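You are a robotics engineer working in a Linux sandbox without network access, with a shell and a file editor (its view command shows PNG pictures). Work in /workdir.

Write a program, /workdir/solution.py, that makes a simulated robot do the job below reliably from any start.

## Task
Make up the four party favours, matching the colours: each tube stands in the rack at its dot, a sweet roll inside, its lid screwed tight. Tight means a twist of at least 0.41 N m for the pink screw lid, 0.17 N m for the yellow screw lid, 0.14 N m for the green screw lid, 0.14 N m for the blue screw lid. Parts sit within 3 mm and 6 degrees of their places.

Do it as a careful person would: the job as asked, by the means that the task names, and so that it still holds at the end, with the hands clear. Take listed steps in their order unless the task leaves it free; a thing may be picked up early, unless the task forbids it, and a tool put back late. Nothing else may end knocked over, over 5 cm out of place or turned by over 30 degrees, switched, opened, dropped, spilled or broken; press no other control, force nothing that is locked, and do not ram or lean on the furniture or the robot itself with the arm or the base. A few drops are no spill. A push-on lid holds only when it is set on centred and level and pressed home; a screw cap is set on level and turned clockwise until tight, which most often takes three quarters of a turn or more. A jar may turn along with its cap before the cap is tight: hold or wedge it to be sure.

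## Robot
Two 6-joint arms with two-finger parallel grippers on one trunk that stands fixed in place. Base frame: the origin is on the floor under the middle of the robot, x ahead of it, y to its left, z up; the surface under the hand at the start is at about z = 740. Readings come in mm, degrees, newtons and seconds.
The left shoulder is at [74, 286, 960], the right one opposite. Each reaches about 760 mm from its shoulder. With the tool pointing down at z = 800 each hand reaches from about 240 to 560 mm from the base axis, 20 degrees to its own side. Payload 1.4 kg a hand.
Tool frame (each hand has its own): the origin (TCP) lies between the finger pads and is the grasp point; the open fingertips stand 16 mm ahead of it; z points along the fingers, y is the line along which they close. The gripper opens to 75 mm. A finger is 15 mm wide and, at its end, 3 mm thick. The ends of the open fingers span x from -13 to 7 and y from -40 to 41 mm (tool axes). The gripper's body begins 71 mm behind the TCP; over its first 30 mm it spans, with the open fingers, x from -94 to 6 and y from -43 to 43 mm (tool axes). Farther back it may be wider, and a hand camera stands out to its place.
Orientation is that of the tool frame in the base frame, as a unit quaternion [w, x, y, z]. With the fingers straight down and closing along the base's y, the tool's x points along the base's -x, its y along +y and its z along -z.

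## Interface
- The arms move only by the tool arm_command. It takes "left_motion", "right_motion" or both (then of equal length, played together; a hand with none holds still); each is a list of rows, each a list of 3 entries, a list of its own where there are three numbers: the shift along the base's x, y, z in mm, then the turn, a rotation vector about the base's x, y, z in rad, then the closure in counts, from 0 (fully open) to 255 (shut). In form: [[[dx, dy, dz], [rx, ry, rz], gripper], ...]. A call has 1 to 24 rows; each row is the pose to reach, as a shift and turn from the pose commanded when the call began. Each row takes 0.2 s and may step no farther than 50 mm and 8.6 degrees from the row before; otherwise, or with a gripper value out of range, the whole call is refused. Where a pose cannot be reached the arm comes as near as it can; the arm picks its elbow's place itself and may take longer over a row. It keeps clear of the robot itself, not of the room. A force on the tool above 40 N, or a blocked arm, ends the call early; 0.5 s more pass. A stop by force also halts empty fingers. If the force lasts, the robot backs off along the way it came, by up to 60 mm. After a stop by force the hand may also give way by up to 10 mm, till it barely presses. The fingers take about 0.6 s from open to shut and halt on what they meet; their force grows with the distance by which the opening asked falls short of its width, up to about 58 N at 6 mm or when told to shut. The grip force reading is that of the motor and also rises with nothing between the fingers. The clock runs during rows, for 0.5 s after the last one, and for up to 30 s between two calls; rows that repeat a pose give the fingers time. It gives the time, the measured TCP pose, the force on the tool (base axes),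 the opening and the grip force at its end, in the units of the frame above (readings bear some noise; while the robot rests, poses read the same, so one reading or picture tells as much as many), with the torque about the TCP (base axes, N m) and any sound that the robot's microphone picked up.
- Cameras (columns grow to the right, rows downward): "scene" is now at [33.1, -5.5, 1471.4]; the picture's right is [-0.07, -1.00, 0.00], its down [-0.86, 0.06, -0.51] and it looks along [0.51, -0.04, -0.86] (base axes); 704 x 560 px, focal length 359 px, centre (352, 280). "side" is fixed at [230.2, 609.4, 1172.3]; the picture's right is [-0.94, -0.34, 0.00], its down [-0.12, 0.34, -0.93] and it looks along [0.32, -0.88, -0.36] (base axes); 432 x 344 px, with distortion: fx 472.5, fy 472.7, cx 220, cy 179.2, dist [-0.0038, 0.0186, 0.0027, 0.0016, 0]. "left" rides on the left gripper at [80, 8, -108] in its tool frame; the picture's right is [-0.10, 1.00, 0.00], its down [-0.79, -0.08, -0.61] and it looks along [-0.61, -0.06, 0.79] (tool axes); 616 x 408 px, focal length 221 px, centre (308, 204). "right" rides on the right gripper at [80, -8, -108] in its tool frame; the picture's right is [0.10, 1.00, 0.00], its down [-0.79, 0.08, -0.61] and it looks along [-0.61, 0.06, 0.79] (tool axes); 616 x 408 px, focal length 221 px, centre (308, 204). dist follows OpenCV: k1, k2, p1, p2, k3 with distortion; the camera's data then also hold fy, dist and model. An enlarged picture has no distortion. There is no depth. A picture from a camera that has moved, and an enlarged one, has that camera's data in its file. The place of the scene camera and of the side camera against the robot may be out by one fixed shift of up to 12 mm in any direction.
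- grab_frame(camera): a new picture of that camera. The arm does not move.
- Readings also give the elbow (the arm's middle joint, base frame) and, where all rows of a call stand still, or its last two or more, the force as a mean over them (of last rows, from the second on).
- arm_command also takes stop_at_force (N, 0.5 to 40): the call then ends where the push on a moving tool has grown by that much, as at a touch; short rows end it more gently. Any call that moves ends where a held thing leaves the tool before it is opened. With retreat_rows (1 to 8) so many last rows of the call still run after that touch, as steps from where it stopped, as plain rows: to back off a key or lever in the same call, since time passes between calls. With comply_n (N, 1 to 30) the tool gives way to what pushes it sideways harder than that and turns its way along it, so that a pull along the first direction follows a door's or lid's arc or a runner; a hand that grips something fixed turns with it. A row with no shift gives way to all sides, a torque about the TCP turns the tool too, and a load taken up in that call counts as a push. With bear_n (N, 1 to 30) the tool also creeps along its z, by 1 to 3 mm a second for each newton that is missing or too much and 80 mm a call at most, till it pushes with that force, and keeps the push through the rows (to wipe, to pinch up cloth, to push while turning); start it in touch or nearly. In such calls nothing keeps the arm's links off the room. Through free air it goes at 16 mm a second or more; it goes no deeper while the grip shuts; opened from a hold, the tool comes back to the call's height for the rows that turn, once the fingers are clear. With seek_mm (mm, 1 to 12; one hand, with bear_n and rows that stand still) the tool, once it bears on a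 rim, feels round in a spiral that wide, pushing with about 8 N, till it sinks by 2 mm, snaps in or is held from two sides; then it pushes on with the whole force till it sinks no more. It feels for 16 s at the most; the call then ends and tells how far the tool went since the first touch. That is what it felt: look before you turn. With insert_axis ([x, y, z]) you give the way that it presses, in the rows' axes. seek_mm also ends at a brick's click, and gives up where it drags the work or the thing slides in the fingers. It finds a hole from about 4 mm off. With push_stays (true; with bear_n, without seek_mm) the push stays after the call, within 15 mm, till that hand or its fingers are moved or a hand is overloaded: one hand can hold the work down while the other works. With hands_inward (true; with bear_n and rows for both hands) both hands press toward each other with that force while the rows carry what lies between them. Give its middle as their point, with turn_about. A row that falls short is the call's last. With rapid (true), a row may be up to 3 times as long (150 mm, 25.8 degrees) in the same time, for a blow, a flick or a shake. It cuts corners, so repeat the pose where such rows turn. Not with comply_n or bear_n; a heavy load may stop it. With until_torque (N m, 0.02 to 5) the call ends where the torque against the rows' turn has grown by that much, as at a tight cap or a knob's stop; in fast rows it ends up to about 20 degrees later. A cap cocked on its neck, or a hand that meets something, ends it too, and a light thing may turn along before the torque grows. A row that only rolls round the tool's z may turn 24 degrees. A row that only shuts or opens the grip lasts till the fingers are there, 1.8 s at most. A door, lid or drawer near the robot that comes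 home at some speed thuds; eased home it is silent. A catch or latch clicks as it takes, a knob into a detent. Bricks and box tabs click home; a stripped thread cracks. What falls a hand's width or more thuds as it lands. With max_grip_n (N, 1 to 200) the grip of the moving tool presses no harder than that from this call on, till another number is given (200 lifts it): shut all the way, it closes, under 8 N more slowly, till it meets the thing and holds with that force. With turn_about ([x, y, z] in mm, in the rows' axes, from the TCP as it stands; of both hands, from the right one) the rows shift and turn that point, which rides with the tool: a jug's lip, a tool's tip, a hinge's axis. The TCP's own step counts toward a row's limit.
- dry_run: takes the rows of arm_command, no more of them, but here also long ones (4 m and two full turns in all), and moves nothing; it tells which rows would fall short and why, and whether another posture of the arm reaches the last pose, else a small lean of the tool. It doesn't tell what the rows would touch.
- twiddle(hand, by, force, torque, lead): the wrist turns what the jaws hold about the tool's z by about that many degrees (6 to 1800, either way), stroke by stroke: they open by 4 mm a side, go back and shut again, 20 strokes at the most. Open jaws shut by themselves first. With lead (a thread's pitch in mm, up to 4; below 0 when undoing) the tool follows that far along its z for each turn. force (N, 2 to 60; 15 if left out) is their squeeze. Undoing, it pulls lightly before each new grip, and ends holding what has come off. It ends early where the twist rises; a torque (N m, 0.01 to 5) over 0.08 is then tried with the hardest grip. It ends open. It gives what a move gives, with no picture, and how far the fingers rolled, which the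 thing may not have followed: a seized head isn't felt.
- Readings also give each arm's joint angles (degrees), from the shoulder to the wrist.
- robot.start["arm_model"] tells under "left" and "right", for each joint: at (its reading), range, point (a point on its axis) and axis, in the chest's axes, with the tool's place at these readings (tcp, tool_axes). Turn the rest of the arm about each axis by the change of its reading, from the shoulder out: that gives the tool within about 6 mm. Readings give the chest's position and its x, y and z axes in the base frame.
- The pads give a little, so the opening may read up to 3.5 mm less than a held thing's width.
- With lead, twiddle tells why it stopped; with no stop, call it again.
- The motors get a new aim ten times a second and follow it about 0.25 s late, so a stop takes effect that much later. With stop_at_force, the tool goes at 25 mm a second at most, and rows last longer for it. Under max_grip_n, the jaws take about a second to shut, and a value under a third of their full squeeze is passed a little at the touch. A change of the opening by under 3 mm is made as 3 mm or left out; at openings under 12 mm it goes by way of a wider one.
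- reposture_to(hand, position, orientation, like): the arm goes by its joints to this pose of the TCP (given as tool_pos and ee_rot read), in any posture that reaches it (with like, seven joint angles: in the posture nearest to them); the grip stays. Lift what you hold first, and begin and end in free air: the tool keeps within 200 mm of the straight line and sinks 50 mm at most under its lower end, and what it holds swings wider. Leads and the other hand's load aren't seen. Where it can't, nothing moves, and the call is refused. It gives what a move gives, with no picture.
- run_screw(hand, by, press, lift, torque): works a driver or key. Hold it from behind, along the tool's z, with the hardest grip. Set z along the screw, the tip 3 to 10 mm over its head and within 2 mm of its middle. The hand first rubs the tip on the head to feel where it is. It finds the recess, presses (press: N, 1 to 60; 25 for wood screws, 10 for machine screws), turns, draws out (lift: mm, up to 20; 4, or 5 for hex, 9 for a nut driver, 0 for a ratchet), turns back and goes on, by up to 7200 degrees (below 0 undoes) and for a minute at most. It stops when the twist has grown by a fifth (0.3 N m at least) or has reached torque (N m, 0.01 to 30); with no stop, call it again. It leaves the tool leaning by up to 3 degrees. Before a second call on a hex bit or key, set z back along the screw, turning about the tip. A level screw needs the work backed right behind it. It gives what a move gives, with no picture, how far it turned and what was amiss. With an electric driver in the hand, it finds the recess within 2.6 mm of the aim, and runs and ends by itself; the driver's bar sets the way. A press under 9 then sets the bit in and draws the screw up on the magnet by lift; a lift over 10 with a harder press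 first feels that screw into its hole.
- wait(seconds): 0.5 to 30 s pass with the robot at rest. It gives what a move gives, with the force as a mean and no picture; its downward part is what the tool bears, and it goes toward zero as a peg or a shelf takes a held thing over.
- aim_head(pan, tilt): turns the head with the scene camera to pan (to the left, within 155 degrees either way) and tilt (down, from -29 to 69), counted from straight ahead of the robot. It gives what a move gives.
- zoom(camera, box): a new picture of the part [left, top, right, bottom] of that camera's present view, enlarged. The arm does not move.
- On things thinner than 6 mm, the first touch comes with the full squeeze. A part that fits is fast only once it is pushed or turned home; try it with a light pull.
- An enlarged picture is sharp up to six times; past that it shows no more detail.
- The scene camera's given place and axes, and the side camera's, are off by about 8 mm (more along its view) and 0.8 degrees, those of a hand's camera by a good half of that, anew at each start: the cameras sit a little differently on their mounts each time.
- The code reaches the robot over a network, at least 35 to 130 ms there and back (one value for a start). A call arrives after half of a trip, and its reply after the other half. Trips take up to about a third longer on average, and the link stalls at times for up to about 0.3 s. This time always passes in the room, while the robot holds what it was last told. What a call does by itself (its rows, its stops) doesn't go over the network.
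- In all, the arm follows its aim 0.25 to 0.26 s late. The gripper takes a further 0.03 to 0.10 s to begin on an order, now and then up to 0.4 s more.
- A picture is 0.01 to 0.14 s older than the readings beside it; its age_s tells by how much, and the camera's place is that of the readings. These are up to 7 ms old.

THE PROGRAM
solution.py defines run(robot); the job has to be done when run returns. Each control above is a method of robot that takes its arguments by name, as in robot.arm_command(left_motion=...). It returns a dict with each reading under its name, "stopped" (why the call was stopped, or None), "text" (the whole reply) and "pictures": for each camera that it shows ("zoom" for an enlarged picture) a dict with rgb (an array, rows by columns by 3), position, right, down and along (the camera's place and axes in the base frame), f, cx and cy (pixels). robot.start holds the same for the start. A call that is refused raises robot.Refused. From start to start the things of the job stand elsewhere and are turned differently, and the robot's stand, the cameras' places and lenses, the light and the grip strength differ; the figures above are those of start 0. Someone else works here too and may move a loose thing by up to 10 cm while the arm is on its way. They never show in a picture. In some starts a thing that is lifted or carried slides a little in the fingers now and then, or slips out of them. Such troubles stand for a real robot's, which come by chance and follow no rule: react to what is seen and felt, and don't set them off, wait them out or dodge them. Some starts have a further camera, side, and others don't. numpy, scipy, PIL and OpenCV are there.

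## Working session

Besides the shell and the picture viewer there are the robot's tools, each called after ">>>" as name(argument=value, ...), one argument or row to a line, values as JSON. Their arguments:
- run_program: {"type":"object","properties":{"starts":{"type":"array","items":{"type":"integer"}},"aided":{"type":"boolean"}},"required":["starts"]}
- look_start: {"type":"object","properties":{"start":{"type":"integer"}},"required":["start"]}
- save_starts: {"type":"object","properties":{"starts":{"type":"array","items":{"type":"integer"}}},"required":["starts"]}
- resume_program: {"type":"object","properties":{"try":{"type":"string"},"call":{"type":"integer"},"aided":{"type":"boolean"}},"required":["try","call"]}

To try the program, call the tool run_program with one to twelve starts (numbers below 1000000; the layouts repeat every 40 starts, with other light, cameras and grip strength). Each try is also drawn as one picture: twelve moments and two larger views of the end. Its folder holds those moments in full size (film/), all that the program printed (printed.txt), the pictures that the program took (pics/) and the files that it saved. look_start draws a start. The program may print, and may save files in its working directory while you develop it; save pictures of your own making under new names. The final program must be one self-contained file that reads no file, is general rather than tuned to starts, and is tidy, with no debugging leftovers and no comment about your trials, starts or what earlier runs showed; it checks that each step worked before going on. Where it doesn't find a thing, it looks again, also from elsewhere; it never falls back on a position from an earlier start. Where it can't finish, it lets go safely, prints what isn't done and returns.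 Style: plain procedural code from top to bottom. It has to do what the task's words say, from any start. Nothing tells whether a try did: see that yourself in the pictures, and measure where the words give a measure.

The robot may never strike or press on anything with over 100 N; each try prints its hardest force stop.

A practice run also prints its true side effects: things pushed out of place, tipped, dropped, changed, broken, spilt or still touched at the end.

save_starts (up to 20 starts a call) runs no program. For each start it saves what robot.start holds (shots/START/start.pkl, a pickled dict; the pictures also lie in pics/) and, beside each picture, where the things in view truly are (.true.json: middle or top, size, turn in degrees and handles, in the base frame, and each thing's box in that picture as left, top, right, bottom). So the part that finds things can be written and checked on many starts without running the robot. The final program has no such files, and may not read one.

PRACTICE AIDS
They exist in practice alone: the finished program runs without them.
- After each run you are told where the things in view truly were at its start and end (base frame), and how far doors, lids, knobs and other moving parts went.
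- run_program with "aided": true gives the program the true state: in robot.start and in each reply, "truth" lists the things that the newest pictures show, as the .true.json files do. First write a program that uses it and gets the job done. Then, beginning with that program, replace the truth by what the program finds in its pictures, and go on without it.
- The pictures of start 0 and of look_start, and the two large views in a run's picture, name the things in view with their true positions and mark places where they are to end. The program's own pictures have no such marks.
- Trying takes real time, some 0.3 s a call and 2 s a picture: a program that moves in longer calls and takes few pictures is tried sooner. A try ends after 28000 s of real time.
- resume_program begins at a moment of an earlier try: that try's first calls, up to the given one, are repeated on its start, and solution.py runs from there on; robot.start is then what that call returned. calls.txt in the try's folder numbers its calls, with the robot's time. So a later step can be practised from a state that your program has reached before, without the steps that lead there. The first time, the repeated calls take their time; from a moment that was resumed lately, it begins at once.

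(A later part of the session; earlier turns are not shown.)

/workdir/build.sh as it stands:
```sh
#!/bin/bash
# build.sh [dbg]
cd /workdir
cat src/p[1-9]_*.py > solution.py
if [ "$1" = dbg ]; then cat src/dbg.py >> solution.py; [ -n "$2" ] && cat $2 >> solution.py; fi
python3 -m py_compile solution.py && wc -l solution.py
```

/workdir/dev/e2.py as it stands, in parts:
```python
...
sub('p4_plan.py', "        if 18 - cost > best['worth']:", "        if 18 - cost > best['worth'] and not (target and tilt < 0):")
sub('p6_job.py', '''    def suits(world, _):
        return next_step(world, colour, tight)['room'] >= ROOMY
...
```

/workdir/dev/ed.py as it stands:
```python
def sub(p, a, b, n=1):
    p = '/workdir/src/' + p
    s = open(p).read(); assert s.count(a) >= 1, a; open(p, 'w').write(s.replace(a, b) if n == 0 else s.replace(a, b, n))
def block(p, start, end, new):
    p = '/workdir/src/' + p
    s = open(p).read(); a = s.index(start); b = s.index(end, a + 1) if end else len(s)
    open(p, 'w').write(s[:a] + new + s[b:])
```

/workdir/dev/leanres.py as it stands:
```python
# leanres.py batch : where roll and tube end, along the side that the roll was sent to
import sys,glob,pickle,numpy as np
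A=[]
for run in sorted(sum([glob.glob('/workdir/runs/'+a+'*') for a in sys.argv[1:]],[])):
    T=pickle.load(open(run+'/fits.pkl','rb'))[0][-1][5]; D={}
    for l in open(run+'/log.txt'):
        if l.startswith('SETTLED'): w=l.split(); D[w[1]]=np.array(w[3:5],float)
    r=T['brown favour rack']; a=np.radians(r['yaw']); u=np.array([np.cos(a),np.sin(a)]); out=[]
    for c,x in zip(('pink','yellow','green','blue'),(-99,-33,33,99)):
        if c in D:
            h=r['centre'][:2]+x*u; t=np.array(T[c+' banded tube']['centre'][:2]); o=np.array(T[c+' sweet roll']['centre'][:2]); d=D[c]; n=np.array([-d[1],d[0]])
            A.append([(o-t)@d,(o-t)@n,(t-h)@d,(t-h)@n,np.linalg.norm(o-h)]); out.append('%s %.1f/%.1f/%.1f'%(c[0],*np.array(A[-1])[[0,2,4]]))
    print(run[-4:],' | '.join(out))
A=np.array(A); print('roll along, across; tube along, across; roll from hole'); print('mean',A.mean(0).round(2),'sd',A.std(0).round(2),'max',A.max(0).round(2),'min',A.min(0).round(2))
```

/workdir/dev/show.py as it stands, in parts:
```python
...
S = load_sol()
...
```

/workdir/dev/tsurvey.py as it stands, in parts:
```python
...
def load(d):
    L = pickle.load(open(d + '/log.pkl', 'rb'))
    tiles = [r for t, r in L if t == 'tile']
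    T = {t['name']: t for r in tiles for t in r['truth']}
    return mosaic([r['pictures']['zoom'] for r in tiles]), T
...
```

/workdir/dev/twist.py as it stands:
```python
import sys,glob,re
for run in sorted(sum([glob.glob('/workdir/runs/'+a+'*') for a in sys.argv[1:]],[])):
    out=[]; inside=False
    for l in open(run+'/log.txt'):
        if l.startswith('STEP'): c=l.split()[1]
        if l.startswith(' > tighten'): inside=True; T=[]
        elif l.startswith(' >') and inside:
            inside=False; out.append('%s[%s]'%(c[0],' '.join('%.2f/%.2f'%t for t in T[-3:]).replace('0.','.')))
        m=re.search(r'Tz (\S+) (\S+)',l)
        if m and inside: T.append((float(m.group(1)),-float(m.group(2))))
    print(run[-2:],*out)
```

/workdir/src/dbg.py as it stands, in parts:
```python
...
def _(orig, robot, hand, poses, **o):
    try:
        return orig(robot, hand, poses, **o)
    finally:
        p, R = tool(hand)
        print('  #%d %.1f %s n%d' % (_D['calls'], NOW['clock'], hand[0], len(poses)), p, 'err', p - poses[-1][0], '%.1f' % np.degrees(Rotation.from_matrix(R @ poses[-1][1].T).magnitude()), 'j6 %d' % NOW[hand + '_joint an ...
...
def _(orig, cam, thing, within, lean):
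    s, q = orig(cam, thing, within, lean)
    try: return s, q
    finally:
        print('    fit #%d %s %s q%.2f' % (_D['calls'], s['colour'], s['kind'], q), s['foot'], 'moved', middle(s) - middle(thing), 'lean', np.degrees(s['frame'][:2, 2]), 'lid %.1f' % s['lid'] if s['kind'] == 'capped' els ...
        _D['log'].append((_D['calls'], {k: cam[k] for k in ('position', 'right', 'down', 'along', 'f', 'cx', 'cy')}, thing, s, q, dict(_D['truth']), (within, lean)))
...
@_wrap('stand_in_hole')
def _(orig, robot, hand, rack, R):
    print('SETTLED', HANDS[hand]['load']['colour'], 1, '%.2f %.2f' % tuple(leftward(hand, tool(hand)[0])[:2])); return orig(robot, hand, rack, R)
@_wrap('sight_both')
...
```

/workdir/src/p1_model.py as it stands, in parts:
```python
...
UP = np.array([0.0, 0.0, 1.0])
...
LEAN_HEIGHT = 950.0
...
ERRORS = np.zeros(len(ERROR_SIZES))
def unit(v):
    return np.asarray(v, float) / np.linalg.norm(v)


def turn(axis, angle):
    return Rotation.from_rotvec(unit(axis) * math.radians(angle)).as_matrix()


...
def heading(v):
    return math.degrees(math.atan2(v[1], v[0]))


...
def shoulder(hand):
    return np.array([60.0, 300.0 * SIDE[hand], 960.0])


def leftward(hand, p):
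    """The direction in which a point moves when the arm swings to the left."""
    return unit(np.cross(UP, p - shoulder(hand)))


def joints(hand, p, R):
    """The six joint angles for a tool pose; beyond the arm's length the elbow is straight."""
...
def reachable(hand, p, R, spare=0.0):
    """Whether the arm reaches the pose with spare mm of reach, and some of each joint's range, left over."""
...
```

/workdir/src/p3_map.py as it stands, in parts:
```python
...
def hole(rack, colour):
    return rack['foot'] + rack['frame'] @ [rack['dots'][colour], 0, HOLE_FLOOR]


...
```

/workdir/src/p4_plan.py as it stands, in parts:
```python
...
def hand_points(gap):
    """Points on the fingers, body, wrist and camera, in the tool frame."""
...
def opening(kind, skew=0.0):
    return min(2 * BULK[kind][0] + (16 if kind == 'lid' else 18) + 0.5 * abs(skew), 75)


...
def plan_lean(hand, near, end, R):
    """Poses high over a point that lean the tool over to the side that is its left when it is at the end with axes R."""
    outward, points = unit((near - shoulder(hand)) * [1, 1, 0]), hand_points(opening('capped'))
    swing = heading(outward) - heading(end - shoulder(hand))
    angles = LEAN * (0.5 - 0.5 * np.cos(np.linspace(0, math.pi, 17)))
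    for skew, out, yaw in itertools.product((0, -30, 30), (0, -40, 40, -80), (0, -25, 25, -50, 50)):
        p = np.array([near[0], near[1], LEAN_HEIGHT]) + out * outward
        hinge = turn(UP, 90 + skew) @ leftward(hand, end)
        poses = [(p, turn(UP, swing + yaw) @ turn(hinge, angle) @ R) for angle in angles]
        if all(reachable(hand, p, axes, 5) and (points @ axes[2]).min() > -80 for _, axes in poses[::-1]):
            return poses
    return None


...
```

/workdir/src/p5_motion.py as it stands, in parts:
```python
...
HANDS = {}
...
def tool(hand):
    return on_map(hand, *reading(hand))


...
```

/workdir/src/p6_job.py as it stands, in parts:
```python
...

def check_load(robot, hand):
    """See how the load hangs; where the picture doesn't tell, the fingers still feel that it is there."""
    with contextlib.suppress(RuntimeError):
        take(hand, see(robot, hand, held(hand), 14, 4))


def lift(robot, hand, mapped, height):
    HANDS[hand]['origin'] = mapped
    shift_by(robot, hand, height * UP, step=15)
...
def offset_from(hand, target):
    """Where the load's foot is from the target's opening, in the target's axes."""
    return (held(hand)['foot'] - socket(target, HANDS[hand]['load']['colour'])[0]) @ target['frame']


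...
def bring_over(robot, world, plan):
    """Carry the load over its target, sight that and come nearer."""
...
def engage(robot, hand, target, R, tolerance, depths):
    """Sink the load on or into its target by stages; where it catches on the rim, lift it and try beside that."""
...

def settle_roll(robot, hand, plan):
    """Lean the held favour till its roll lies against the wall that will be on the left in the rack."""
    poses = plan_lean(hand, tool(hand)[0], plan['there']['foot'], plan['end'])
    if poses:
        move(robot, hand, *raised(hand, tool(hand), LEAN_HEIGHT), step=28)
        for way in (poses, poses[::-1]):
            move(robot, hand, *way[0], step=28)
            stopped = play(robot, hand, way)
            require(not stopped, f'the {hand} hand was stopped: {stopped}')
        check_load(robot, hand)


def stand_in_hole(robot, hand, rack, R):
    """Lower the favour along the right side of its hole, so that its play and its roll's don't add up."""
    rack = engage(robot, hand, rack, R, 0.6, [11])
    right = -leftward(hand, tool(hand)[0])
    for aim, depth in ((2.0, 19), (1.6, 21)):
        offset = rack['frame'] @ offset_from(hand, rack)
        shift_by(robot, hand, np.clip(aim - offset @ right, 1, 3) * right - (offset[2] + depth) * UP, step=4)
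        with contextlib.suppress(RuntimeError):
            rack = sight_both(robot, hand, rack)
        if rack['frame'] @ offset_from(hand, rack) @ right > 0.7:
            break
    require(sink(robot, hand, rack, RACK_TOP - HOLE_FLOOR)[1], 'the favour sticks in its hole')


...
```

```bash
cd /workdir/dev; cat > tlean3.py <<'E'
import pickle,itertools,math,numpy as np,collections
from show import S
cases=pickle.load(open('leancases.pkl','rb'))
def ok(hand,near,end,R,skew,h,out,yaw,lean,why=False):
    outward,points=S.unit((near-S.shoulder(hand))*[1,1,0]),S.hand_points(S.opening('capped'))
    swing=S.heading(outward)-S.heading(end-S.shoulder(hand)); angles=lean*(0.5-0.5*np.cos(np.linspace(0,math.pi,17)))
    p=np.array([near[0],near[1],h])+out*outward; hinge=S.turn(S.UP,90+skew)@S.leftward(hand,end)
    poses=[(p,S.turn(S.UP,swing+yaw)@S.turn(hinge,a)@R) for a in angles]
    if why: return S.joints(hand,*poses[0]).round(),S.joints(hand,*poses[-1]).round(),round((points@poses[-1][1][2]).min())
    return all(S.reachable(hand,p,ax,5) and (points@ax[2]).min()>-80 for _,ax in poses[::-1])
for run,col,hand,tilt,p,R0,e,R,E in cases:
    S.ERRORS[:]=E
    if any(ok(hand,p,e,R,0,950,o,y,70) for o in (0,-40,40,-80) for y in (0,-25,25,-50,50)): continue
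    best={}
    for skew in (0,-10,-20):
        best[skew]=next((lean for lean in (70,62,55,48) if any(ok(hand,p,e,R,skew,950,o,y,lean) for o in (0,-40,40,-80) for y in (0,-25,25,-50,50,-75,75))),None)
    print(run,col,hand,tilt,best,ok(hand,p,e,R,0,950,0,0,70,True))
E
OMP_NUM_THREADS=1 python3 tlean3.py; grep -n "def hand_points" -A22 ../src/p4_plan.py
```

```text
/025_start53 green left 50 {0: 55, -10: 62, -20: 70} (array([ -1., -18., 140.,  12.,  58., -25.]), array([ -20.,   41.,  150., -133.,   17.,   89.]), -87)
/025_start55 green left 58 {0: None, -10: 62, -20: 70} (array([ 29.,   4., 125.,  -1.,  53., -25.]), array([  18.,   48.,  130., -120.,   30.,   83.]), -102)
/025_start61 green left 50 {0: 55, -10: 62, -20: 70} (array([ 18., -14., 136.,  12.,  59., -26.]), array([  -1.,   40.,  147., -127.,   17.,   87.]), -87)
/025_start61 blue left 45 {0: None, -10: None, -20: None} (array([ 18.,  24.,  87.,  59.,  46., -74.]), array([   6.,   72.,   81., -168.,   23.,  130.]), -139)
/025_start61 blue left 45 {0: None, -10: None, -20: None} (array([ 18.,  25.,  86.,  59.,  44., -75.]), array([   6.,   72.,   81., -166.,   24.,  128.]), -140)
/025_start79 green right 58 {0: None, -10: 70, -20: 70} (array([ 58.,  36.,  89., -12., 118.,  13.]), array([ 64.,  59.,  92., -79., 130., -73.]), -92)
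028_start110 pink left 40 {0: 62, -10: 70, -20: 70} (array([ 37.,  14., 100.,  33.,  65., -34.]), array([  20.,   46.,  117., -103.,   10.,   81.]), -88)
/028_start81 yellow left 40 {0: 62, -10: 70, -20: 70} (array([ 13., -12., 127.,  33.,  63., -36.]), array([ -10.,   50.,  125., -182.,    5.,  148.]), -86)
/030_start90 green right 0 {0: 62, -10: 62, -20: 70} (array([ 49.,  48.,  43.,  88.,  91., -50.]), array([ 64.,  83.,  14., 127., 153.,  -6.]), -84)
031_start101 blue left 45 {0: 55, -10: 70, -20: 70} (array([ 22.,  10., 108.,  25.,  63., -31.]), array([   6.,   45.,  122., -105.,   15.,   80.]), -89)
031_start144 yellow right 20 {0: 62, -10: 70, -20: 70} (array([ 46.,  64.,  14.,  90., 107.,  53.]), array([ 62.,  83.,  14., 143., 173., 116.]), -86)
/031_start93 green left 50 {0: 48, -10: 62, -20: 70} (array([ -3., -16., 138.,  10.,  57., -27.]), array([ -21.,   42.,  148., -133.,   19.,   88.]), -91)
/031_start93 blue left 50 {0: None, -10: 55, -20: 70} (array([  7.,   4., 123.,   4.,  52., -29.]), array([  -5.,   50.,  129., -124.,   28.,   86.]), -106)
24:def hand_points(gap):
25-    """Points on the fingers, body, wrist and camera, in the tool frame."""
26-    points = []
27-    for z, side in itertools.product((16, 8, 0, -10, -20, -30, -40, -52, -62), (-1, 1)):
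28-        back = np.interp(z, [-52, -40, -20, 0, 16], [-90, -57, -35, -17, -6])
29-        thick = np.interp(z, [-57, -40, -20, 0, 16], [29, 20, 12, 6, 3])
30-        points += [(x, side * (gap / 2 + y), z) for x in np.linspace(back, 8, int((8 - back) / 12) + 2) for y in (0, thick)]
31-    points += box_points((-94, -43, -71), (8, 43, -71)) + box_points((74, -20, -127), (98, 20, -103))
32-    points += [(x, 0, -85 - x / 4) for x in range(8, 80, 12)] + box_points((5, -45, -200), (15, 45, -140))
33-    return np.array(points)
34-
35-
36-def opening(kind, skew=0.0):
37-    return min(2 * BULK[kind][0] + (16 if kind == 'lid' else 18) + 0.5 * abs(skew), 75)
38-
39-
40-def name(thing):
41-    return f"{thing['colour']} {thing['kind']}"
42-
43-
44-def clearance(world, points, *ignored):
45-    """The least distance from the points to anything that stands on the table."""
46-    least = np.hypot(map_value(world['foreign'], points), np.maximum(points[:, 2] - TABLE - FOREIGN_HEIGHT, 0)).min()
```

```bash
cd /workdir/dev; cat > e32.py <<'E'
from ed import *
sub('p4_plan.py','''    """Poses high over a point that lean the tool over to the side that is its left when it is at the end with axes R."""
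''','''    """A side near the tool's left when it is at the end with axes R, and poses high over a point that lean it that way."""
''')
sub('p4_plan.py','''    for skew, out, yaw in itertools.product((0, -30, 30), (0, -40, 40, -80), (0, -25, 25, -50, 50)):
        p = np.array([near[0], near[1], LEAN_HEIGHT]) + out * outward
        hinge = turn(UP, 90 + skew) @ leftward(hand, end)
        poses = [(p, turn(UP, swing + yaw) @ turn(hinge, angle) @ R) for angle in angles]
        if all(reachable(hand, p, axes, 5) and (points @ axes[2]).min() > -80 for _, axes in poses[::-1]):
            return poses
    return None
''','''    for skew, out, yaw in itertools.product((0, 10, -10, 20, -20, 30, -30), (0, -40, 40, -80), (0, -25, 25, -50, 50)):
        p = np.array([near[0], near[1], LEAN_HEIGHT]) + out * outward
        side = turn(UP, skew) @ leftward(hand, end)
        poses = [(p, turn(UP, swing + yaw) @ turn(np.cross(UP, side), angle) @ R) for angle in angles]
        if all(reachable(hand, p, axes, 5) and (points @ axes[2]).min() > -80 for _, axes in poses[::-1]):
            return side, poses
    return leftward(hand, end), []
''')
sub('p6_job.py','''    """Lean the held favour till its roll lies against the wall that will be on the left in the rack."""
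    poses = plan_lean(''','''    """Lean the held favour till its roll lies against the wall; gives the side on which that will be in the rack."""
    side, poses = plan_lean(''')
sub('p6_job.py','''        check_load(robot, hand)


def stand_in_hole(robot, hand, rack, R):
    """Lower the favour along the right side of its hole, so that its play and its roll's don't add up."""
    rack = engage(robot, hand, rack, R, 0.6, [11])
    right = -leftward(hand, tool(hand)[0])
''','''        check_load(robot, hand)
    return side


def stand_in_hole(robot, hand, rack, R, side):
    """Lower the favour along one side of its hole."""
    rack = engage(robot, hand, rack, R, 0.6, [11])
''')
sub('p6_job.py','''np.clip(aim - offset @ right, 1, 3) * right''','''np.clip(aim - offset @ side, 1, 3) * side''')
sub('p6_job.py','''offset_from(hand, rack) @ right > 0.7''','''offset_from(hand, rack) @ side > 0.7''')
sub('p6_job.py','''        settle_roll(robot, hand, plan)
        stand_in_hole(robot, hand, bring_over(robot, world, plan), plan['end'])
''','''        # The roll's play in the tube and the tube's play in the hole go opposite ways, so that they don't add up.
        side = settle_roll(robot, hand, plan)
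        stand_in_hole(robot, hand, bring_over(robot, world, plan), plan['end'], -side)
''')
sub('dbg.py','''def _(orig, robot, hand, rack, R):
    print('SETTLED', HANDS[hand]['load']['colour'], 1, '%.2f %.2f' % tuple(leftward(hand, tool(hand)[0])[:2])); return orig(robot, hand, rack, R)''','''def _(orig, robot, hand, rack, R, side):
    print('SETTLED', HANDS[hand]['load']['colour'], round(heading(-side) - heading(leftward(hand, tool(hand)[0]))), '%.2f %.2f' % tuple(-side[:2])); return orig(robot, hand, rack, R, side)''')
E
python3 e32.py; cd ..; ./build.sh dbg; sed -n 60,200p src/p6_job.py
```

```text
1740 solution.py
    stayed, followed = (best_fit(cam, {**tube, 'kind': 'filled'}, 8, 1)[1] for tube in (standing, favour))
    if stayed > max(followed, 0.4):
        take(hand, {**favour, 'kind': 'lid', 'foot': point_on(favour, favour['lid'])})
        HANDS[hand]['origin'] = {**standing, 'kind': 'lid'}
        require(False, 'the lid has come off')


def let_go(robot, hand):
    """Open the fingers and draw them up off the load."""
    thing = held(hand)
    set_gap(robot, hand, opening(thing['kind']) - 4)
    R = tool(hand)[1]
    shift_by(robot, hand, UP * (over(thing, R, 25)[0] - grasp_point(thing, R))[2], step=20)
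    return thing


def lower_till_touch(robot, hand, depth):
    """Go down till the load bears on something, at most so far."""
    p, R = tool(hand)
    for _ in range(6):
        stopped = try_move(robot, hand, p - depth * UP, R, 5, stop_at_force=6)
        before = tool(hand)[0][2]
        try_move(robot, hand, tool(hand)[0] - 4 * UP, R, 2)
        if before - tool(hand)[0][2] < 2:
            try_move(robot, hand, tool(hand)[0] + 3 * UP, R, 2)
            return
        if not stopped:
            break
    require(False, 'nothing bears the load')


def set_on_table(robot, world, hand, there, R):
    """Carry the load to a free spot and leave it there."""
    foot, axis = there['foot'], there['frame'][:, 2]
    travel(robot, world, hand, *pose_to_stand(hand, foot + 30 * UP, axis, R), there)
    check_load(robot, hand)
    move(robot, hand, *pose_to_stand(hand, foot + 18 * UP, axis, R), 5)
    lower_till_touch(robot, hand, 45)
    let_go(robot, hand)


def put_down(robot, world, hand):
    """Put a lifted load back, or on the nearest free spot that the hand can reach as it holds it."""
    origin, load = HANDS[hand]['origin'], held(hand)
    axis = HANDS[hand]['load']['frame'][:, 2]
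    tilt = math.degrees(math.atan2(-axis[0], -axis[2]))
    shift_by(robot, hand, UP * np.clip(TABLE + 110 - load['foot'][2], 0, 35), step=15)
    for place in [origin['foot'] * [1, 1, 0] + TABLE * UP] + free_spots(world, origin, load['foot']):
        for there in resting_poses(world, origin, place, -55 < tilt < 78):
            _, room, R = best_grasp(world, hand, there, tilt)
            if room > 2:
                return set_on_table(robot, world, hand, there, R)
    lower_till_touch(robot, hand, 200)
    let_go(robot, hand)


def sight_both(robot, hand, target, within=12):
    """Measure the load and its target in one picture; returns the target."""
    load = held(hand)
    mouth, axis = socket(target, load['colour'])
    around = mouth + np.array([[-50, -70, 0], [50, 70, 0]]) if target['kind'] == 'rack' else body_points(target)
    cam = look(robot, hand, np.vstack([body_points(load), around]), within * (4 if target['kind'] == 'rack' else 1))
    if load['kind'] != 'roll' or (load['foot'] - mouth) @ axis > -15:
        with contextlib.suppress(RuntimeError):
            take(hand, locate(cam, load, 14, 4))
        cam = hide(cam, body_points(held(hand)))
    return locate(hide_others(cam, target, load), target, within, within / 15)


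def offset_from(hand, target):
    """Where the load's foot is from the target's opening, in the target's axes."""
    return (held(hand)['foot'] - socket(target, HANDS[hand]['load']['colour'])[0]) @ target['frame']


def line_up(robot, hand, target, R, height, tolerance, nudge=0.0):
    """Bring the load's foot to a height over the target's opening till the camera shows it centred.

    A miss is corrected only in part, as the arm tends to overshoot."""
    miss = np.zeros(3)
    for attempt in range(7):
        mouth, axis = socket(target, HANDS[hand]['load']['colour'])
        aim = height * axis + nudge * unit(np.cross(R[:, 1], axis))
        edge_to(robot, hand, *pose_to_stand(hand, mouth + aim + 0.3 * target['frame'] @ miss, axis, R))
        target = sight_both(robot, hand, target)
        miss = offset_from(hand, target) - aim @ target['frame']
        if math.hypot(*miss[:2]) < tolerance + 0.15 * attempt and abs(miss[2]) < 3.5:
            return target
    require(False, f"the load won't line up with the {target['kind']}")


def bring_over(robot, world, plan):
    """Carry the load over its target, sight that and come nearer."""
    hand, target = plan['hand'], plan['target']
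    mouth = socket(target, plan['thing']['colour'])[0]
    travel(robot, world, hand, *pose_to_stand(hand, mouth + hover(plan['tilt']) * UP, UP, plan['end']), plan['thing'])
    seen = first_sight(hand, target, sight_both(robot, hand, target, 30))
    return line_up(robot, hand, seen, plan['end'], 12, 4.0)


def sink(robot, hand, target, depth):
    """Lower the load's foot so far past the target's opening; returns the target, and whether the load went freely."""
    p, R = tool(hand)
    goal = p - (offset_from(hand, target)[2] + depth) * target['frame'][:, 2]
    move(robot, hand, goal, R, step=4)
    with contextlib.suppress(RuntimeError):
        target = sight_both(robot, hand, target)
    load, miss = held(hand), offset_from(hand, target) + [0, 0, depth]
    return target, (max(miss[2], (tool(hand)[0] - goal)[2]) < 4.5 and math.hypot(*miss[:2]) < (3 if load['kind'] == 'lid' else 5)
                    and angle_between(load['frame'][:, 2], target['frame'][:, 2]) < 6)


def engage(robot, hand, target, R, tolerance, depths):
    """Sink the load on or into its target by stages; where it catches on the rim, lift it and try beside that."""
    for nudge in (0, 1.0, -1.0, 0, 2.0, -2.0):
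        target = line_up(robot, hand, target, R, 4.5, tolerance, nudge)
        for depth in depths:
            target, free = sink(robot, hand, target, depth)
            if not free:
                break
        else:
            return target
        shift_by(robot, hand, (10 - offset_from(hand, target)[2]) * UP, step=10)
        target = sight_both(robot, hand, target)
    require(False, f"the load catches on the {target['kind']}")


def put_roll_in(robot, hand, tube, R):
    """Lower the roll into the middle of the tube till the fingertips are just above the rim."""
    tube = engage(robot, hand, tube, R, 1.2, [8])
    load = HANDS[hand]['load']
    tips = min((np.array([x, 0, 16]) - load['foot']) @ load['frame'][:, 2] for x in (-6, 8))
    for depth in (tips - 8, tips - 4, tips - 4, tips - 4):
        shift_by(robot, hand, -tube['frame'] @ (offset_from(hand, tube) + [0, 0, depth]), step=8)
        tube = sight_both(robot, hand, tube)
        miss = offset_from(hand, tube) + [0, 0, tips - 4]
        if math.hypot(*miss[:2]) < 1.0 and miss[2] < 2.5:
            break
    require(offset_from(hand, tube)[2] < -30, "the roll won't go in")


def settle_roll(robot, hand, plan):
```

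>>> run_program(
  starts=[133,95,141,121,150,173],
  aided=true,
)

```text
start 133: the program ran to its end; ended at 1474 s after 916 calls; force stops 0; side effects: none; picture: runs/032_start133/film.png
truly, at the start (base frame, mm): brown favour rack middle [646.0, 41.0, 757.0], turned 79.0 degrees; pink banded tube middle [436.0, 60.0, 785.0], turned 149.0 degrees; pink sweet roll middle [682.0, -194.0, 778.0], turned 131.0 degrees; yellow banded tube middle [495.0, 230.0, 785.0], turned 161.0 degrees; yellow sweet roll middle [460.0, -110.0, 778.0], turned -119.0 degrees; green banded tube middle [396.0, 233.0, 785.0], turned 138.0 degrees; green sweet roll middle [531.0, -211.0, 778.0], turned 111.0 degrees; blue banded tube middle [458.0, 153.0, 785.0], turned 37.0 degrees; blue sweet roll middle [453.0, -181.0, 778.0], turned 153.0 degrees; pink screw lid middle [564.0, -140.0, 749.0], turned -80.0 degrees; yellow screw lid middle [523.0, 76.0, 749.0], turned 130.0 degrees; green screw lid middle [458.0, -15.0, 749.0], turned -176.0 degrees; blue screw lid middle [389.0, -31.0, 749.0], turned -167.0 degrees; pink soap box middle [458.0, 310.0, 756.0], turned -90.0 degrees; blue yo-yo box middle [443.0, 405.0, 758.0], turned -90.0 degrees; green crayon box middle [563.0, 375.0, 753.0], turned -90.0 degrees
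truly, at the end (base frame, mm): brown favour rack middle [646.0, 41.0, 757.0], turned 79.0 degrees; pink banded tube middle [628.0, -57.0, 793.0], turned 31.0 degrees; pink sweet roll middle [628.0, -55.0, 790.0], turned 83.0 degrees; yellow banded tube middle [641.0, 8.0, 793.0], turned 85.0 degrees; yellow sweet roll middle [642.0, 10.0, 790.0], turned -159.0 degrees; green banded tube middle [653.0, 73.0, 793.0], turned 27.0 degrees; green sweet roll middle [654.0, 76.0, 790.0], turned 75.0 degrees; blue banded tube middle [665.0, 137.0, 793.0], turned -66.0 degrees; blue sweet roll middle [666.0, 139.0, 790.0], turned 161.0 degrees; pink screw lid middle [628.0, -57.0, 832.0], turned 73.0 degrees; yellow screw lid middle [641.0, 8.0, 832.0], turned 175.0 degrees; green screw lid middle [653.0, 73.0, 832.0], turned -11.0 degrees; blue screw lid middle [665.0, 137.0, 832.0], turned -65.0 degrees; blue yo-yo box middle [443.0, 405.0, 758.0], turned -90.0 degrees; pink soap box middle [458.0, 310.0, 756.0], turned -90.0 degrees; brown shipping box right bottom flap middle [451.0, 555.0, 744.0], turned to -0.0 degrees (shut 90.0, open 0.0)
truly, parts that move: brown shipping box right bottom flap turns from 90 (shut) to 0 (open) degrees: -0 at the start, -0 to -0 on the way, -0 at the end
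errors [ 0.4  0.3 -0.1  0.5  1.2 -3.6] [ 0.1  0.1 -0.2  0.2 -1.3 -1.6] [-9.9 -7.4]
troubles: ["#528 the green lid isn't where it was", '#695 it slipped out of the fingers'] real 1641 s
All four favours are tight and stand in the rack.

start 95: the program ran to its end; ended at 1298 s after 844 calls; force stops 0; side effects: none; picture: runs/032_start95/film.png
truly, at the start (base frame, mm): brown favour rack middle [627.0, -52.0, 757.0], turned 86.0 degrees; pink banded tube middle [465.0, -94.0, 785.0], turned 0.0 degrees; pink sweet roll middle [580.0, -266.0, 778.0], turned 84.0 degrees; yellow banded tube middle [554.0, 157.0, 785.0], turned -84.0 degrees; yellow sweet roll middle [323.0, -310.0, 778.0], turned 5.0 degrees; green banded tube middle [371.0, 16.0, 785.0], turned 15.0 degrees; green sweet roll middle [472.0, -228.0, 778.0], turned -75.0 degrees; blue banded tube middle [502.0, 68.0, 785.0], turned -119.0 degrees; blue sweet roll middle [481.0, -294.0, 778.0], turned -39.0 degrees; pink screw lid middle [444.0, -154.0, 749.0], turned -97.0 degrees; yellow screw lid middle [536.0, -69.0, 749.0], turned 171.0 degrees; green screw lid middle [343.0, -172.0, 749.0], turned 12.0 degrees; blue screw lid middle [443.0, -32.0, 749.0], turned -120.0 degrees; pink soap box middle [408.0, 210.0, 756.0], turned -90.0 degrees; blue yo-yo box middle [393.0, 305.0, 758.0], turned -90.0 degrees; green crayon box middle [513.0, 275.0, 753.0], turned -90.0 degrees
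truly, at the end (base frame, mm): brown favour rack middle [627.0, -52.0, 757.0], turned 86.0 degrees; pink banded tube middle [622.0, -151.0, 793.0], turned -98.0 degrees; pink sweet roll middle [621.0, -149.0, 790.0], turned 9.0 degrees; yellow banded tube middle [626.0, -85.0, 793.0], turned 112.0 degrees; yellow sweet roll middle [625.0, -82.0, 790.0], turned -145.0 degrees; green banded tube middle [628.0, -20.0, 793.0], turned -80.0 degrees; green sweet roll middle [630.0, -18.0, 790.0], turned -135.0 degrees; blue banded tube middle [634.0, 46.0, 793.0], turned 135.0 degrees; blue sweet roll middle [634.0, 49.0, 790.0], turned -69.0 degrees; pink screw lid middle [622.0, -151.0, 832.0], turned -39.0 degrees; yellow screw lid middle [626.0, -85.0, 832.0], turned -125.0 degrees; green screw lid middle [628.0, -20.0, 832.0], turned 145.0 degrees; blue screw lid middle [634.0, 46.0, 832.0], turned 4.0 degrees; brown shipping box back bottom flap middle [397.0, 485.0, 751.0], turned to 0.0 degrees (shut 90.0, open 0.0); brown shipping box right bottom flap middle [401.0, 455.0, 744.0], turned to -0.0 degrees (shut 90.0, open 0.0); blue yo-yo box middle [393.0, 305.0, 758.0], turned -90.0 degrees
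truly, parts that move: brown shipping box back bottom flap turns from 90 (shut) to 0 (open) degrees: 0 at the start, 0 to 0 on the way, 0 at the end; brown shipping box right bottom flap turns from 90 (shut) to 0 (open) degrees: -0 at the start, -0 to -0 on the way, -0 at the end
errors [-0.6 -0.1 -0.2 -1.3 -2.4 -3. ] [ 0.2 -0.1  0.  -1.6  0.9 -1.8] [-6.6 14.6]
troubles: ["#833 the brown rack isn't where it was", "#835 the brown rack isn't where it was", "#837 the brown rack isn't where it was"] real 1523 s
All four favours are tight and stand in the rack.

start 141: the program ran to its end; ended at 1260 s after 806 calls; force stops 0; side effects: none; picture: runs/032_start141/film.png
truly, at the start (base frame, mm): brown favour rack middle [582.0, -74.0, 757.0], turned 76.0 degrees; pink banded tube middle [354.0, 6.0, 785.0], turned -159.0 degrees; pink sweet roll middle [426.0, -188.0, 778.0], turned 131.0 degrees; yellow banded tube middle [479.0, 146.0, 785.0], turned -60.0 degrees; yellow sweet roll middle [349.0, -206.0, 778.0], turned 119.0 degrees; green banded tube middle [363.0, 125.0, 785.0], turned 162.0 degrees; green sweet roll middle [471.0, -197.0, 778.0], turned 169.0 degrees; blue banded tube middle [427.0, 87.0, 785.0], turned -89.0 degrees; blue sweet roll middle [417.0, -134.0, 778.0], turned 60.0 degrees; pink screw lid middle [472.0, -127.0, 749.0], turned -99.0 degrees; yellow screw lid middle [475.0, -22.0, 749.0], turned 180.0 degrees; green screw lid middle [361.0, -79.0, 749.0], turned -109.0 degrees; blue screw lid middle [347.0, -147.0, 749.0], turned 89.0 degrees; blue yo-yo box middle [343.0, 355.0, 758.0], turned -90.0 degrees; brown shipping box right bottom flap middle [351.0, 505.0, 744.0], turned to -0.0 degrees (shut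 90.0, open 0.0); brown shipping box back bottom flap middle [347.0, 535.0, 751.0], turned to 0.0 degrees (shut 90.0, open 0.0)
truly, at the end (base frame, mm): brown favour rack middle [582.0, -74.0, 757.0], turned 76.0 degrees; pink banded tube middle [559.0, -171.0, 793.0], turned 77.0 degrees; pink sweet roll middle [557.0, -169.0, 790.0], turned 124.0 degrees; yellow banded tube middle [575.0, -107.0, 793.0], turned -117.0 degrees; yellow sweet roll middle [574.0, -105.0, 790.0], turned 111.0 degrees; green banded tube middle [591.0, -43.0, 793.0], turned 55.0 degrees; green sweet roll middle [590.0, -40.0, 790.0], turned 110.0 degrees; blue banded tube middle [606.0, 21.0, 793.0], turned 165.0 degrees; blue sweet roll middle [607.0, 24.0, 790.0], turned -24.0 degrees; pink screw lid middle [559.0, -171.0, 832.0], turned -34.0 degrees; yellow screw lid middle [575.0, -107.0, 832.0], turned -45.0 degrees; green screw lid middle [591.0, -43.0, 832.0], turned 0.0 degrees; blue screw lid middle [606.0, 21.0, 832.0], turned -138.0 degrees; blue yo-yo box middle [343.0, 355.0, 758.0], turned -90.0 degrees; brown shipping box right bottom flap middle [351.0, 505.0, 744.0], turned to -0.0 degrees (shut 90.0, open 0.0); brown shipping box back bottom flap middle [347.0, 535.0, 751.0], turned to 0.0 degrees (shut 90.0, open 0.0)
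truly, parts that move: brown shipping box right bottom flap turns from 90 (shut) to 0 (open) degrees: -0 at the start, -0 to -0 on the way, -0 at the end; brown shipping box back bottom flap turns from 90 (shut) to 0 (open) degrees: 0 at the start, 0 to 0 on the way, 0 at the end
errors [ 0.   0.1  0.1  0.7  0.3 -3.3] [-0.1  0.1  0.1  1.6 -0.6  0.3] [-7.1 14. ]
troubles: ["#778 the brown rack isn't where it was", "#786 the brown rack isn't where it was", "#796 the brown rack isn't where it was", "#798 the brown rack isn't where it was", "#800 the brown rack isn't where it was"] real 1404 s
All four favours are tight and stand in the rack.

start 121: the program ran to its end; ended at 1400 s after 887 calls; force stops 1, the hardest at 40 N; side effects: none; picture: runs/032_start121/film.png
truly, at the start (base frame, mm): brown favour rack middle [599.0, 26.0, 757.0], turned -93.0 degrees; pink banded tube middle [436.0, 135.0, 785.0], turned -132.0 degrees; pink sweet roll middle [490.0, -190.0, 778.0], turned 39.0 degrees; yellow banded tube middle [513.0, 204.0, 785.0], turned 59.0 degrees; yellow sweet roll middle [462.0, -138.0, 778.0], turned 130.0 degrees; green banded tube middle [374.0, 108.0, 785.0], turned 104.0 degrees; green sweet roll middle [519.0, -124.0, 778.0], turned -105.0 degrees; blue banded tube middle [506.0, 128.0, 785.0], turned -15.0 degrees; blue sweet roll middle [353.0, -142.0, 778.0], turned 118.0 degrees; pink screw lid middle [493.0, -40.0, 749.0], turned -84.0 degrees; yellow screw lid middle [444.0, 39.0, 749.0], turned -68.0 degrees; green screw lid middle [419.0, -37.0, 749.0], turned -145.0 degrees; blue screw lid middle [351.0, 24.0, 749.0], turned -102.0 degrees; pink soap box middle [408.0, 310.0, 756.0], turned -90.0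 degrees; blue yo-yo box middle [393.0, 405.0, 758.0], turned -90.0 degrees; green crayon box middle [513.0, 375.0, 753.0], turned -90.0 degrees
truly, at the end (base frame, mm): brown favour rack middle [599.0, 26.0, 757.0], turned -93.0 degrees; pink banded tube middle [604.0, 124.0, 793.0], turned 157.0 degrees; pink sweet roll middle [604.0, 127.0, 790.0], turned 22.0 degrees; yellow banded tube middle [600.0, 58.0, 793.0], turned -59.0 degrees; yellow sweet roll middle [601.0, 61.0, 790.0], turned 61.0 degrees; green banded tube middle [598.0, -8.0, 793.0], turned 25.0 degrees; green sweet roll middle [597.0, -5.0, 790.0], turned 178.0 degrees; blue banded tube middle [595.0, -73.0, 793.0], turned -167.0 degrees; blue sweet roll middle [594.0, -71.0, 790.0], turned 63.0 degrees; pink screw lid middle [604.0, 124.0, 832.0], turned 56.0 degrees; yellow screw lid middle [600.0, 58.0, 832.0], turned 5.0 degrees; green screw lid middle [598.0, -8.0, 832.0], turned -33.0 degrees; blue screw lid middle [595.0, -73.0, 832.0], turned 0.0 degrees; blue yo-yo box middle [393.0, 405.0, 758.0], turned -90.0 degrees; pink soap box middle [408.0, 310.0, 756.0], turned -90.0 degrees; brown shipping box right bottom flap middle [401.0, 555.0, 744.0], turned to -0.0 degrees (shut 90.0, open 0.0)
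truly, parts that move: brown shipping box right bottom flap turns from 90 (shut) to 0 (open) degrees: -0 at the start, -0 to -0 on the way, -0 at the end
errors [-0.9 -0.1 -0.1  0.7 -2.   0.6] [-0.5  0.3  0.2  5.5 -0.7 -1.1] [4.  5.9]
troubles: ['#247 it slipped out of the fingers', "#652 the blue tube isn't where it was", "#656 the blue tube isn't where it was", '#702 it slipped out of the fingers'] real 1537 s
All four favours are tight and stand in the rack.

start 150: the program ran to its end; ended at 1231 s after 797 calls; force stops 0; side effects: none; picture: runs/032_start150/film.png
truly, at the start (base frame, mm): brown favour rack middle [594.0, -44.0, 757.0], turned -99.0 degrees; pink banded tube middle [396.0, 241.0, 785.0], turned -54.0 degrees; pink sweet roll middle [432.0, -171.0, 778.0], turned 57.0 degrees; yellow banded tube middle [412.0, 151.0, 785.0], turned -121.0 degrees; yellow sweet roll middle [413.0, -122.0, 778.0], turned 48.0 degrees; green banded tube middle [340.0, 159.0, 785.0], turned 162.0 degrees; green sweet roll middle [499.0, -166.0, 778.0], turned -98.0 degrees; blue banded tube middle [530.0, 175.0, 785.0], turned -66.0 degrees; blue sweet roll middle [352.0, -197.0, 778.0], turned -5.0 degrees; pink screw lid middle [483.0, -55.0, 749.0], turned -76.0 degrees; yellow screw lid middle [482.0, 71.0, 749.0], turned -156.0 degrees; green screw lid middle [411.0, -67.0, 749.0], turned -98.0 degrees; blue screw lid middle [357.0, 79.0, 749.0], turned -51.0 degrees; pink soap box middle [408.0, 310.0, 756.0], turned -90.0 degrees; blue yo-yo box middle [393.0, 405.0, 758.0], turned -90.0 degrees; green crayon box middle [513.0, 375.0, 753.0], turned -90.0 degrees
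truly, at the end (base frame, mm): brown favour rack middle [594.0, -44.0, 757.0], turned -99.0 degrees; pink banded tube middle [609.0, 54.0, 793.0], turned 55.0 degrees; pink sweet roll middle [611.0, 55.0, 790.0], turned -130.0 degrees; yellow banded tube middle [600.0, -12.0, 793.0], turned 150.0 degrees; yellow sweet roll middle [599.0, -9.0, 790.0], turned -23.0 degrees; green banded tube middle [590.0, -77.0, 793.0], turned 65.0 degrees; green sweet roll middle [589.0, -75.0, 790.0], turned -170.0 degrees; blue banded tube middle [579.0, -142.0, 793.0], turned 174.0 degrees; blue sweet roll middle [579.0, -140.0, 790.0], turned -63.0 degrees; pink screw lid middle [609.0, 54.0, 832.0], turned -163.0 degrees; yellow screw lid middle [600.0, -12.0, 832.0], turned -64.0 degrees; green screw lid middle [590.0, -77.0, 832.0], turned -15.0 degrees; blue screw lid middle [579.0, -142.0, 832.0], turned 10.0 degrees; blue yo-yo box middle [393.0, 405.0, 758.0], turned -90.0 degrees; pink soap box middle [408.0, 310.0, 756.0], turned -90.0 degrees; brown shipping box right bottom flap middle [401.0, 555.0, 744.0], turned to -0.0 degrees (shut 90.0, open 0.0)
truly, parts that move: brown shipping box right bottom flap turns from 90 (shut) to 0 (open) degrees: -0 at the start, -0 to -0 on the way, -0 at the end
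errors [ 0.2  0.2  0.2  3.8 -0.5  0.8] [ 0.8  0.2  0.2  4.   1.5 -2.7] [30.2  5.3]
troubles: ["#463 the blue filled isn't where it was", "#473 the blue filled isn't where it was"] real 1377 s
All four favours are tight and stand in the rack.

start 173: the program ran to its end; ended at 1326 s after 855 calls; force stops 0; side effects: none; picture: runs/032_start173/film.png
truly, at the start (base frame, mm): brown favour rack middle [646.0, 41.0, 757.0], turned 79.0 degrees; pink banded tube middle [436.0, 60.0, 785.0], turned 149.0 degrees; pink sweet roll middle [682.0, -194.0, 778.0], turned 131.0 degrees; yellow banded tube middle [495.0, 230.0, 785.0], turned 161.0 degrees; yellow sweet roll middle [460.0, -110.0, 778.0], turned -119.0 degrees; green banded tube middle [396.0, 233.0, 785.0], turned 138.0 degrees; green sweet roll middle [531.0, -211.0, 778.0], turned 111.0 degrees; blue banded tube middle [458.0, 153.0, 785.0], turned 37.0 degrees; blue sweet roll middle [453.0, -181.0, 778.0], turned 153.0 degrees; pink screw lid middle [564.0, -140.0, 749.0], turned -80.0 degrees; yellow screw lid middle [523.0, 76.0, 749.0], turned 130.0 degrees; green screw lid middle [458.0, -15.0, 749.0], turned -176.0 degrees; blue screw lid middle [389.0, -31.0, 749.0], turned -167.0 degrees; blue yo-yo box middle [443.0, 405.0, 758.0], turned -90.0 degrees; brown shipping box back bottom flap middle [447.0, 585.0, 751.0], turned to 0.0 degrees (shut 90.0, open 0.0); pink soap box middle [458.0, 310.0, 756.0], turned -90.0 degrees
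truly, at the end (base frame, mm): brown favour rack middle [646.0, 41.0, 757.0], turned 79.0 degrees; pink banded tube middle [628.0, -57.0, 793.0], turned 10.0 degrees; pink sweet roll middle [628.0, -55.0, 790.0], turned 39.0 degrees; yellow banded tube middle [639.0, 8.0, 793.0], turned 78.0 degrees; yellow sweet roll middle [640.0, 10.0, 790.0], turned -160.0 degrees; green banded tube middle [652.0, 72.0, 793.0], turned 24.0 degrees; green sweet roll middle [654.0, 74.0, 790.0], turned 103.0 degrees; blue banded tube middle [665.0, 137.0, 793.0], turned -69.0 degrees; blue sweet roll middle [667.0, 139.0, 790.0], turned 95.0 degrees; pink screw lid middle [628.0, -57.0, 832.0], turned 56.0 degrees; yellow screw lid middle [639.0, 8.0, 832.0], turned -129.0 degrees; green screw lid middle [652.0, 72.0, 832.0], turned -86.0 degrees; blue screw lid middle [665.0, 137.0, 832.0], turned -117.0 degrees; blue yo-yo box middle [443.0, 405.0, 758.0], turned -90.0 degrees; pink soap box middle [458.0, 310.0, 756.0], turned -90.0 degrees; brown shipping box back bottom flap middle [447.0, 585.0, 751.0], turned to 0.0 degrees (shut 90.0, open 0.0)
truly, parts that move: brown shipping box back bottom flap turns from 90 (shut) to 0 (open) degrees: 0 at the start, 0 to 0 on the way, 0 at the end; brown shipping box right bottom flap turns from 90 (shut) to 0 (open) degrees: -0 at the start, -0 to -0 on the way, -0 at the end
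errors [ 0.4  0.1  0.   0.3  1.3 -4.1] [-0.1  0.1 -0.   0.1 -1.1 -1.2] [ 7.6 16.5]
troubles: ["#849 the brown rack isn't where it was"] real 1474 s
All four favours are tight and stand in the rack.
```

```bash
cd /workdir/dev; python3 leanres.py 032; grep -h SETTLED ../runs/032*/log.txt | awk '{print $3}' | sort | uniq -c; python3 twist.py 032 | tail -12; grep -n -i "force\|blocked" ../runs/032_start121/log.txt | cut -c1-260 | head
```

```text
t121 p 2.8/-0.9/2.1 | y 3.0/-1.2/2.1 | g 3.1/-1.3/2.0 | b 3.2/-1.5/1.9
t133 p 1.8/-1.1/1.5 | y 2.2/0.1/2.7 | g 3.1/0.0/3.1 | b 3.6/-1.5/2.1
t141 p 2.5/-1.2/1.5 | y 2.2/-1.3/1.0 | g 3.1/-1.4/2.0 | b 3.0/-0.8/2.2
t150 p 2.1/-0.2/1.9 | y 3.1/-0.9/2.4 | g 2.2/-0.8/1.6 | b 1.9/-0.4/1.8
t173 p 1.8/-1.1/1.5 | y 2.2/-0.8/1.4 | g 2.7/-1.4/1.8 | b 2.8/-0.9/2.3
rt95 p 2.2/-0.8/2.0 | y 3.1/-0.4/2.9 | g 2.8/-1.6/1.3 | b 2.5/-0.6/2.2
roll along, across; tube along, across; roll from hole
mean [ 2.64  0.04 -0.91 -0.47  1.97] sd [0.49 0.71 0.46 0.54 0.49] max [3.58 1.62 0.06 0.5  3.11] min [ 1.82 -0.82 -1.59 -1.76  1.02]
      6 -10
      1 -11
      3 -20
     14 0
21 g[.21/.23 .29/.15 .46/.38] p[.54/.44 .61/.48 .72/.58] y[.33/.26 .33/.27 .51/.44] b[.24/.22 .27/.26 .55/.44]
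33 y[.36/.27 .31/.22 .64/.55] p[.65/.47 .63/.54 .72/.64] g[.29/.22 .21/.23 .45/.42] b[.26/.20 .31/.22 .56/.49]
41 p[.51/.44 .59/.48 .67/.56] g[.27/.23 .27/.24 .51/.46] b[.26/.27 .36/.30 .66/.66] y[.37/.27 .33/.27 .52/.43]
50 y[.31/.33 .32/.29 .67/.55] g[.27/.19 .27/.21 .45/.38] b[.27/.19 .26/.22 .37/.31] p[.41/.39 .60/.56 .70/.56]
73 y[.30/.23 .29/.24 .52/.43] p[.51/.41 .56/.46 .68/.54] g[.26/.20 .27/.14 .53/.43] b[.31/.30 .29/.24 .43/.34]
95 p[.56/.50 .66/.50 .68/.60] y[.31/.24 .34/.24 .43/.32] g[.31/.27 .25/.25 .50/.47] b[.25/.22 .31/.20 .52/.48]
62:  #46 53.3 l n3 [504.  208.1 818.9] err [-0.8 -1.6  0.9] 0.4 j6 0 F [-0.4  0.9  0.6] Tz -0.03 0.01 gap 51.9 0.0 {'stop_at_force': 20} 
63:  #47 54.2 l n2 [503.5 210.3 816.2] err [-1.3  0.6 -1.8] 0.3 j6 0 F [-0.1  0.1 -0.9] Tz 0.03 0.07 gap 51.9 0.1 {'stop_at_force': 20} 
64:  #48 55.2 l n2 [506.3 210.  819.1] err [1.5 0.4 1.1] 0.4 j6 0 F [ 1.4 -0.7  0.3] Tz 0.0 -0.04 gap 51.9 0.0 {'stop_at_force': 20} 
74:  #55 64.3 l n16 [375.6 209.6 819.2] err [ 0.3 -0.2 26.5] 0.0 j6 4 F [ 1.7 -0.5  2.1] Tz 0.04 -0.02 gap 31.3 28.0 {'stop_at_force': 6} stopped in row 9 (left hand): the force on the tool changed by as much as was asked; the commanded pose now lies on the ro
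92:  #69 85.7 r n2 [ 506.6 -120.2  817.1] err [0.3 0.3 0.1] 0.2 j6 -24 F [2. 0. 1.] Tz -0.02 0.02 gap 38.9 0.1 {'stop_at_force': 20} 
148:  #102 130.1 l n2 [409.2 -30.6 761.4] err [-1.   1.5 -0.4] 0.2 j6 -3 F [-1.5  1.2  1. ] Tz -0.01 -0.01 gap 57.4 0.0 {'stop_at_force': 20} 
149:  #103 131.1 l n2 [410.6 -33.9 761.5] err [ 0.4 -1.8 -0.3] 0.2 j6 -3 F [-2.9  3.9  0.4] Tz -0.03 0.05 gap 57.4 0.0 {'stop_at_force': 20} 
150:  #104 132.0 l n2 [409.4 -32.2 760.2] err [-0.8 -0.1 -1.6] 0.2 j6 -3 F [ 1.9 -0.9  0. ] Tz -0.01 0.0 gap 57.4 0.0 {'stop_at_force': 20} 
202:  #131 166.0 l n2 [364.7 115.  834.7] err [ 0.5  0.7 -0.5] 0.2 j6 81 F [-0.8  0.5  0.4] Tz 0.01 0.01 gap 58.9 0.0 {'stop_at_force': 20} 
211:  #139 186.5 l n2 [365.7 115.3 837.5] err [0.3 0.3 1.9] 0.2 j6 81 F [-0.3  0.2  1.1] Tz 0.01 -0.01 gap 59.2 0.0 {'stop_at_force': 20} 
```

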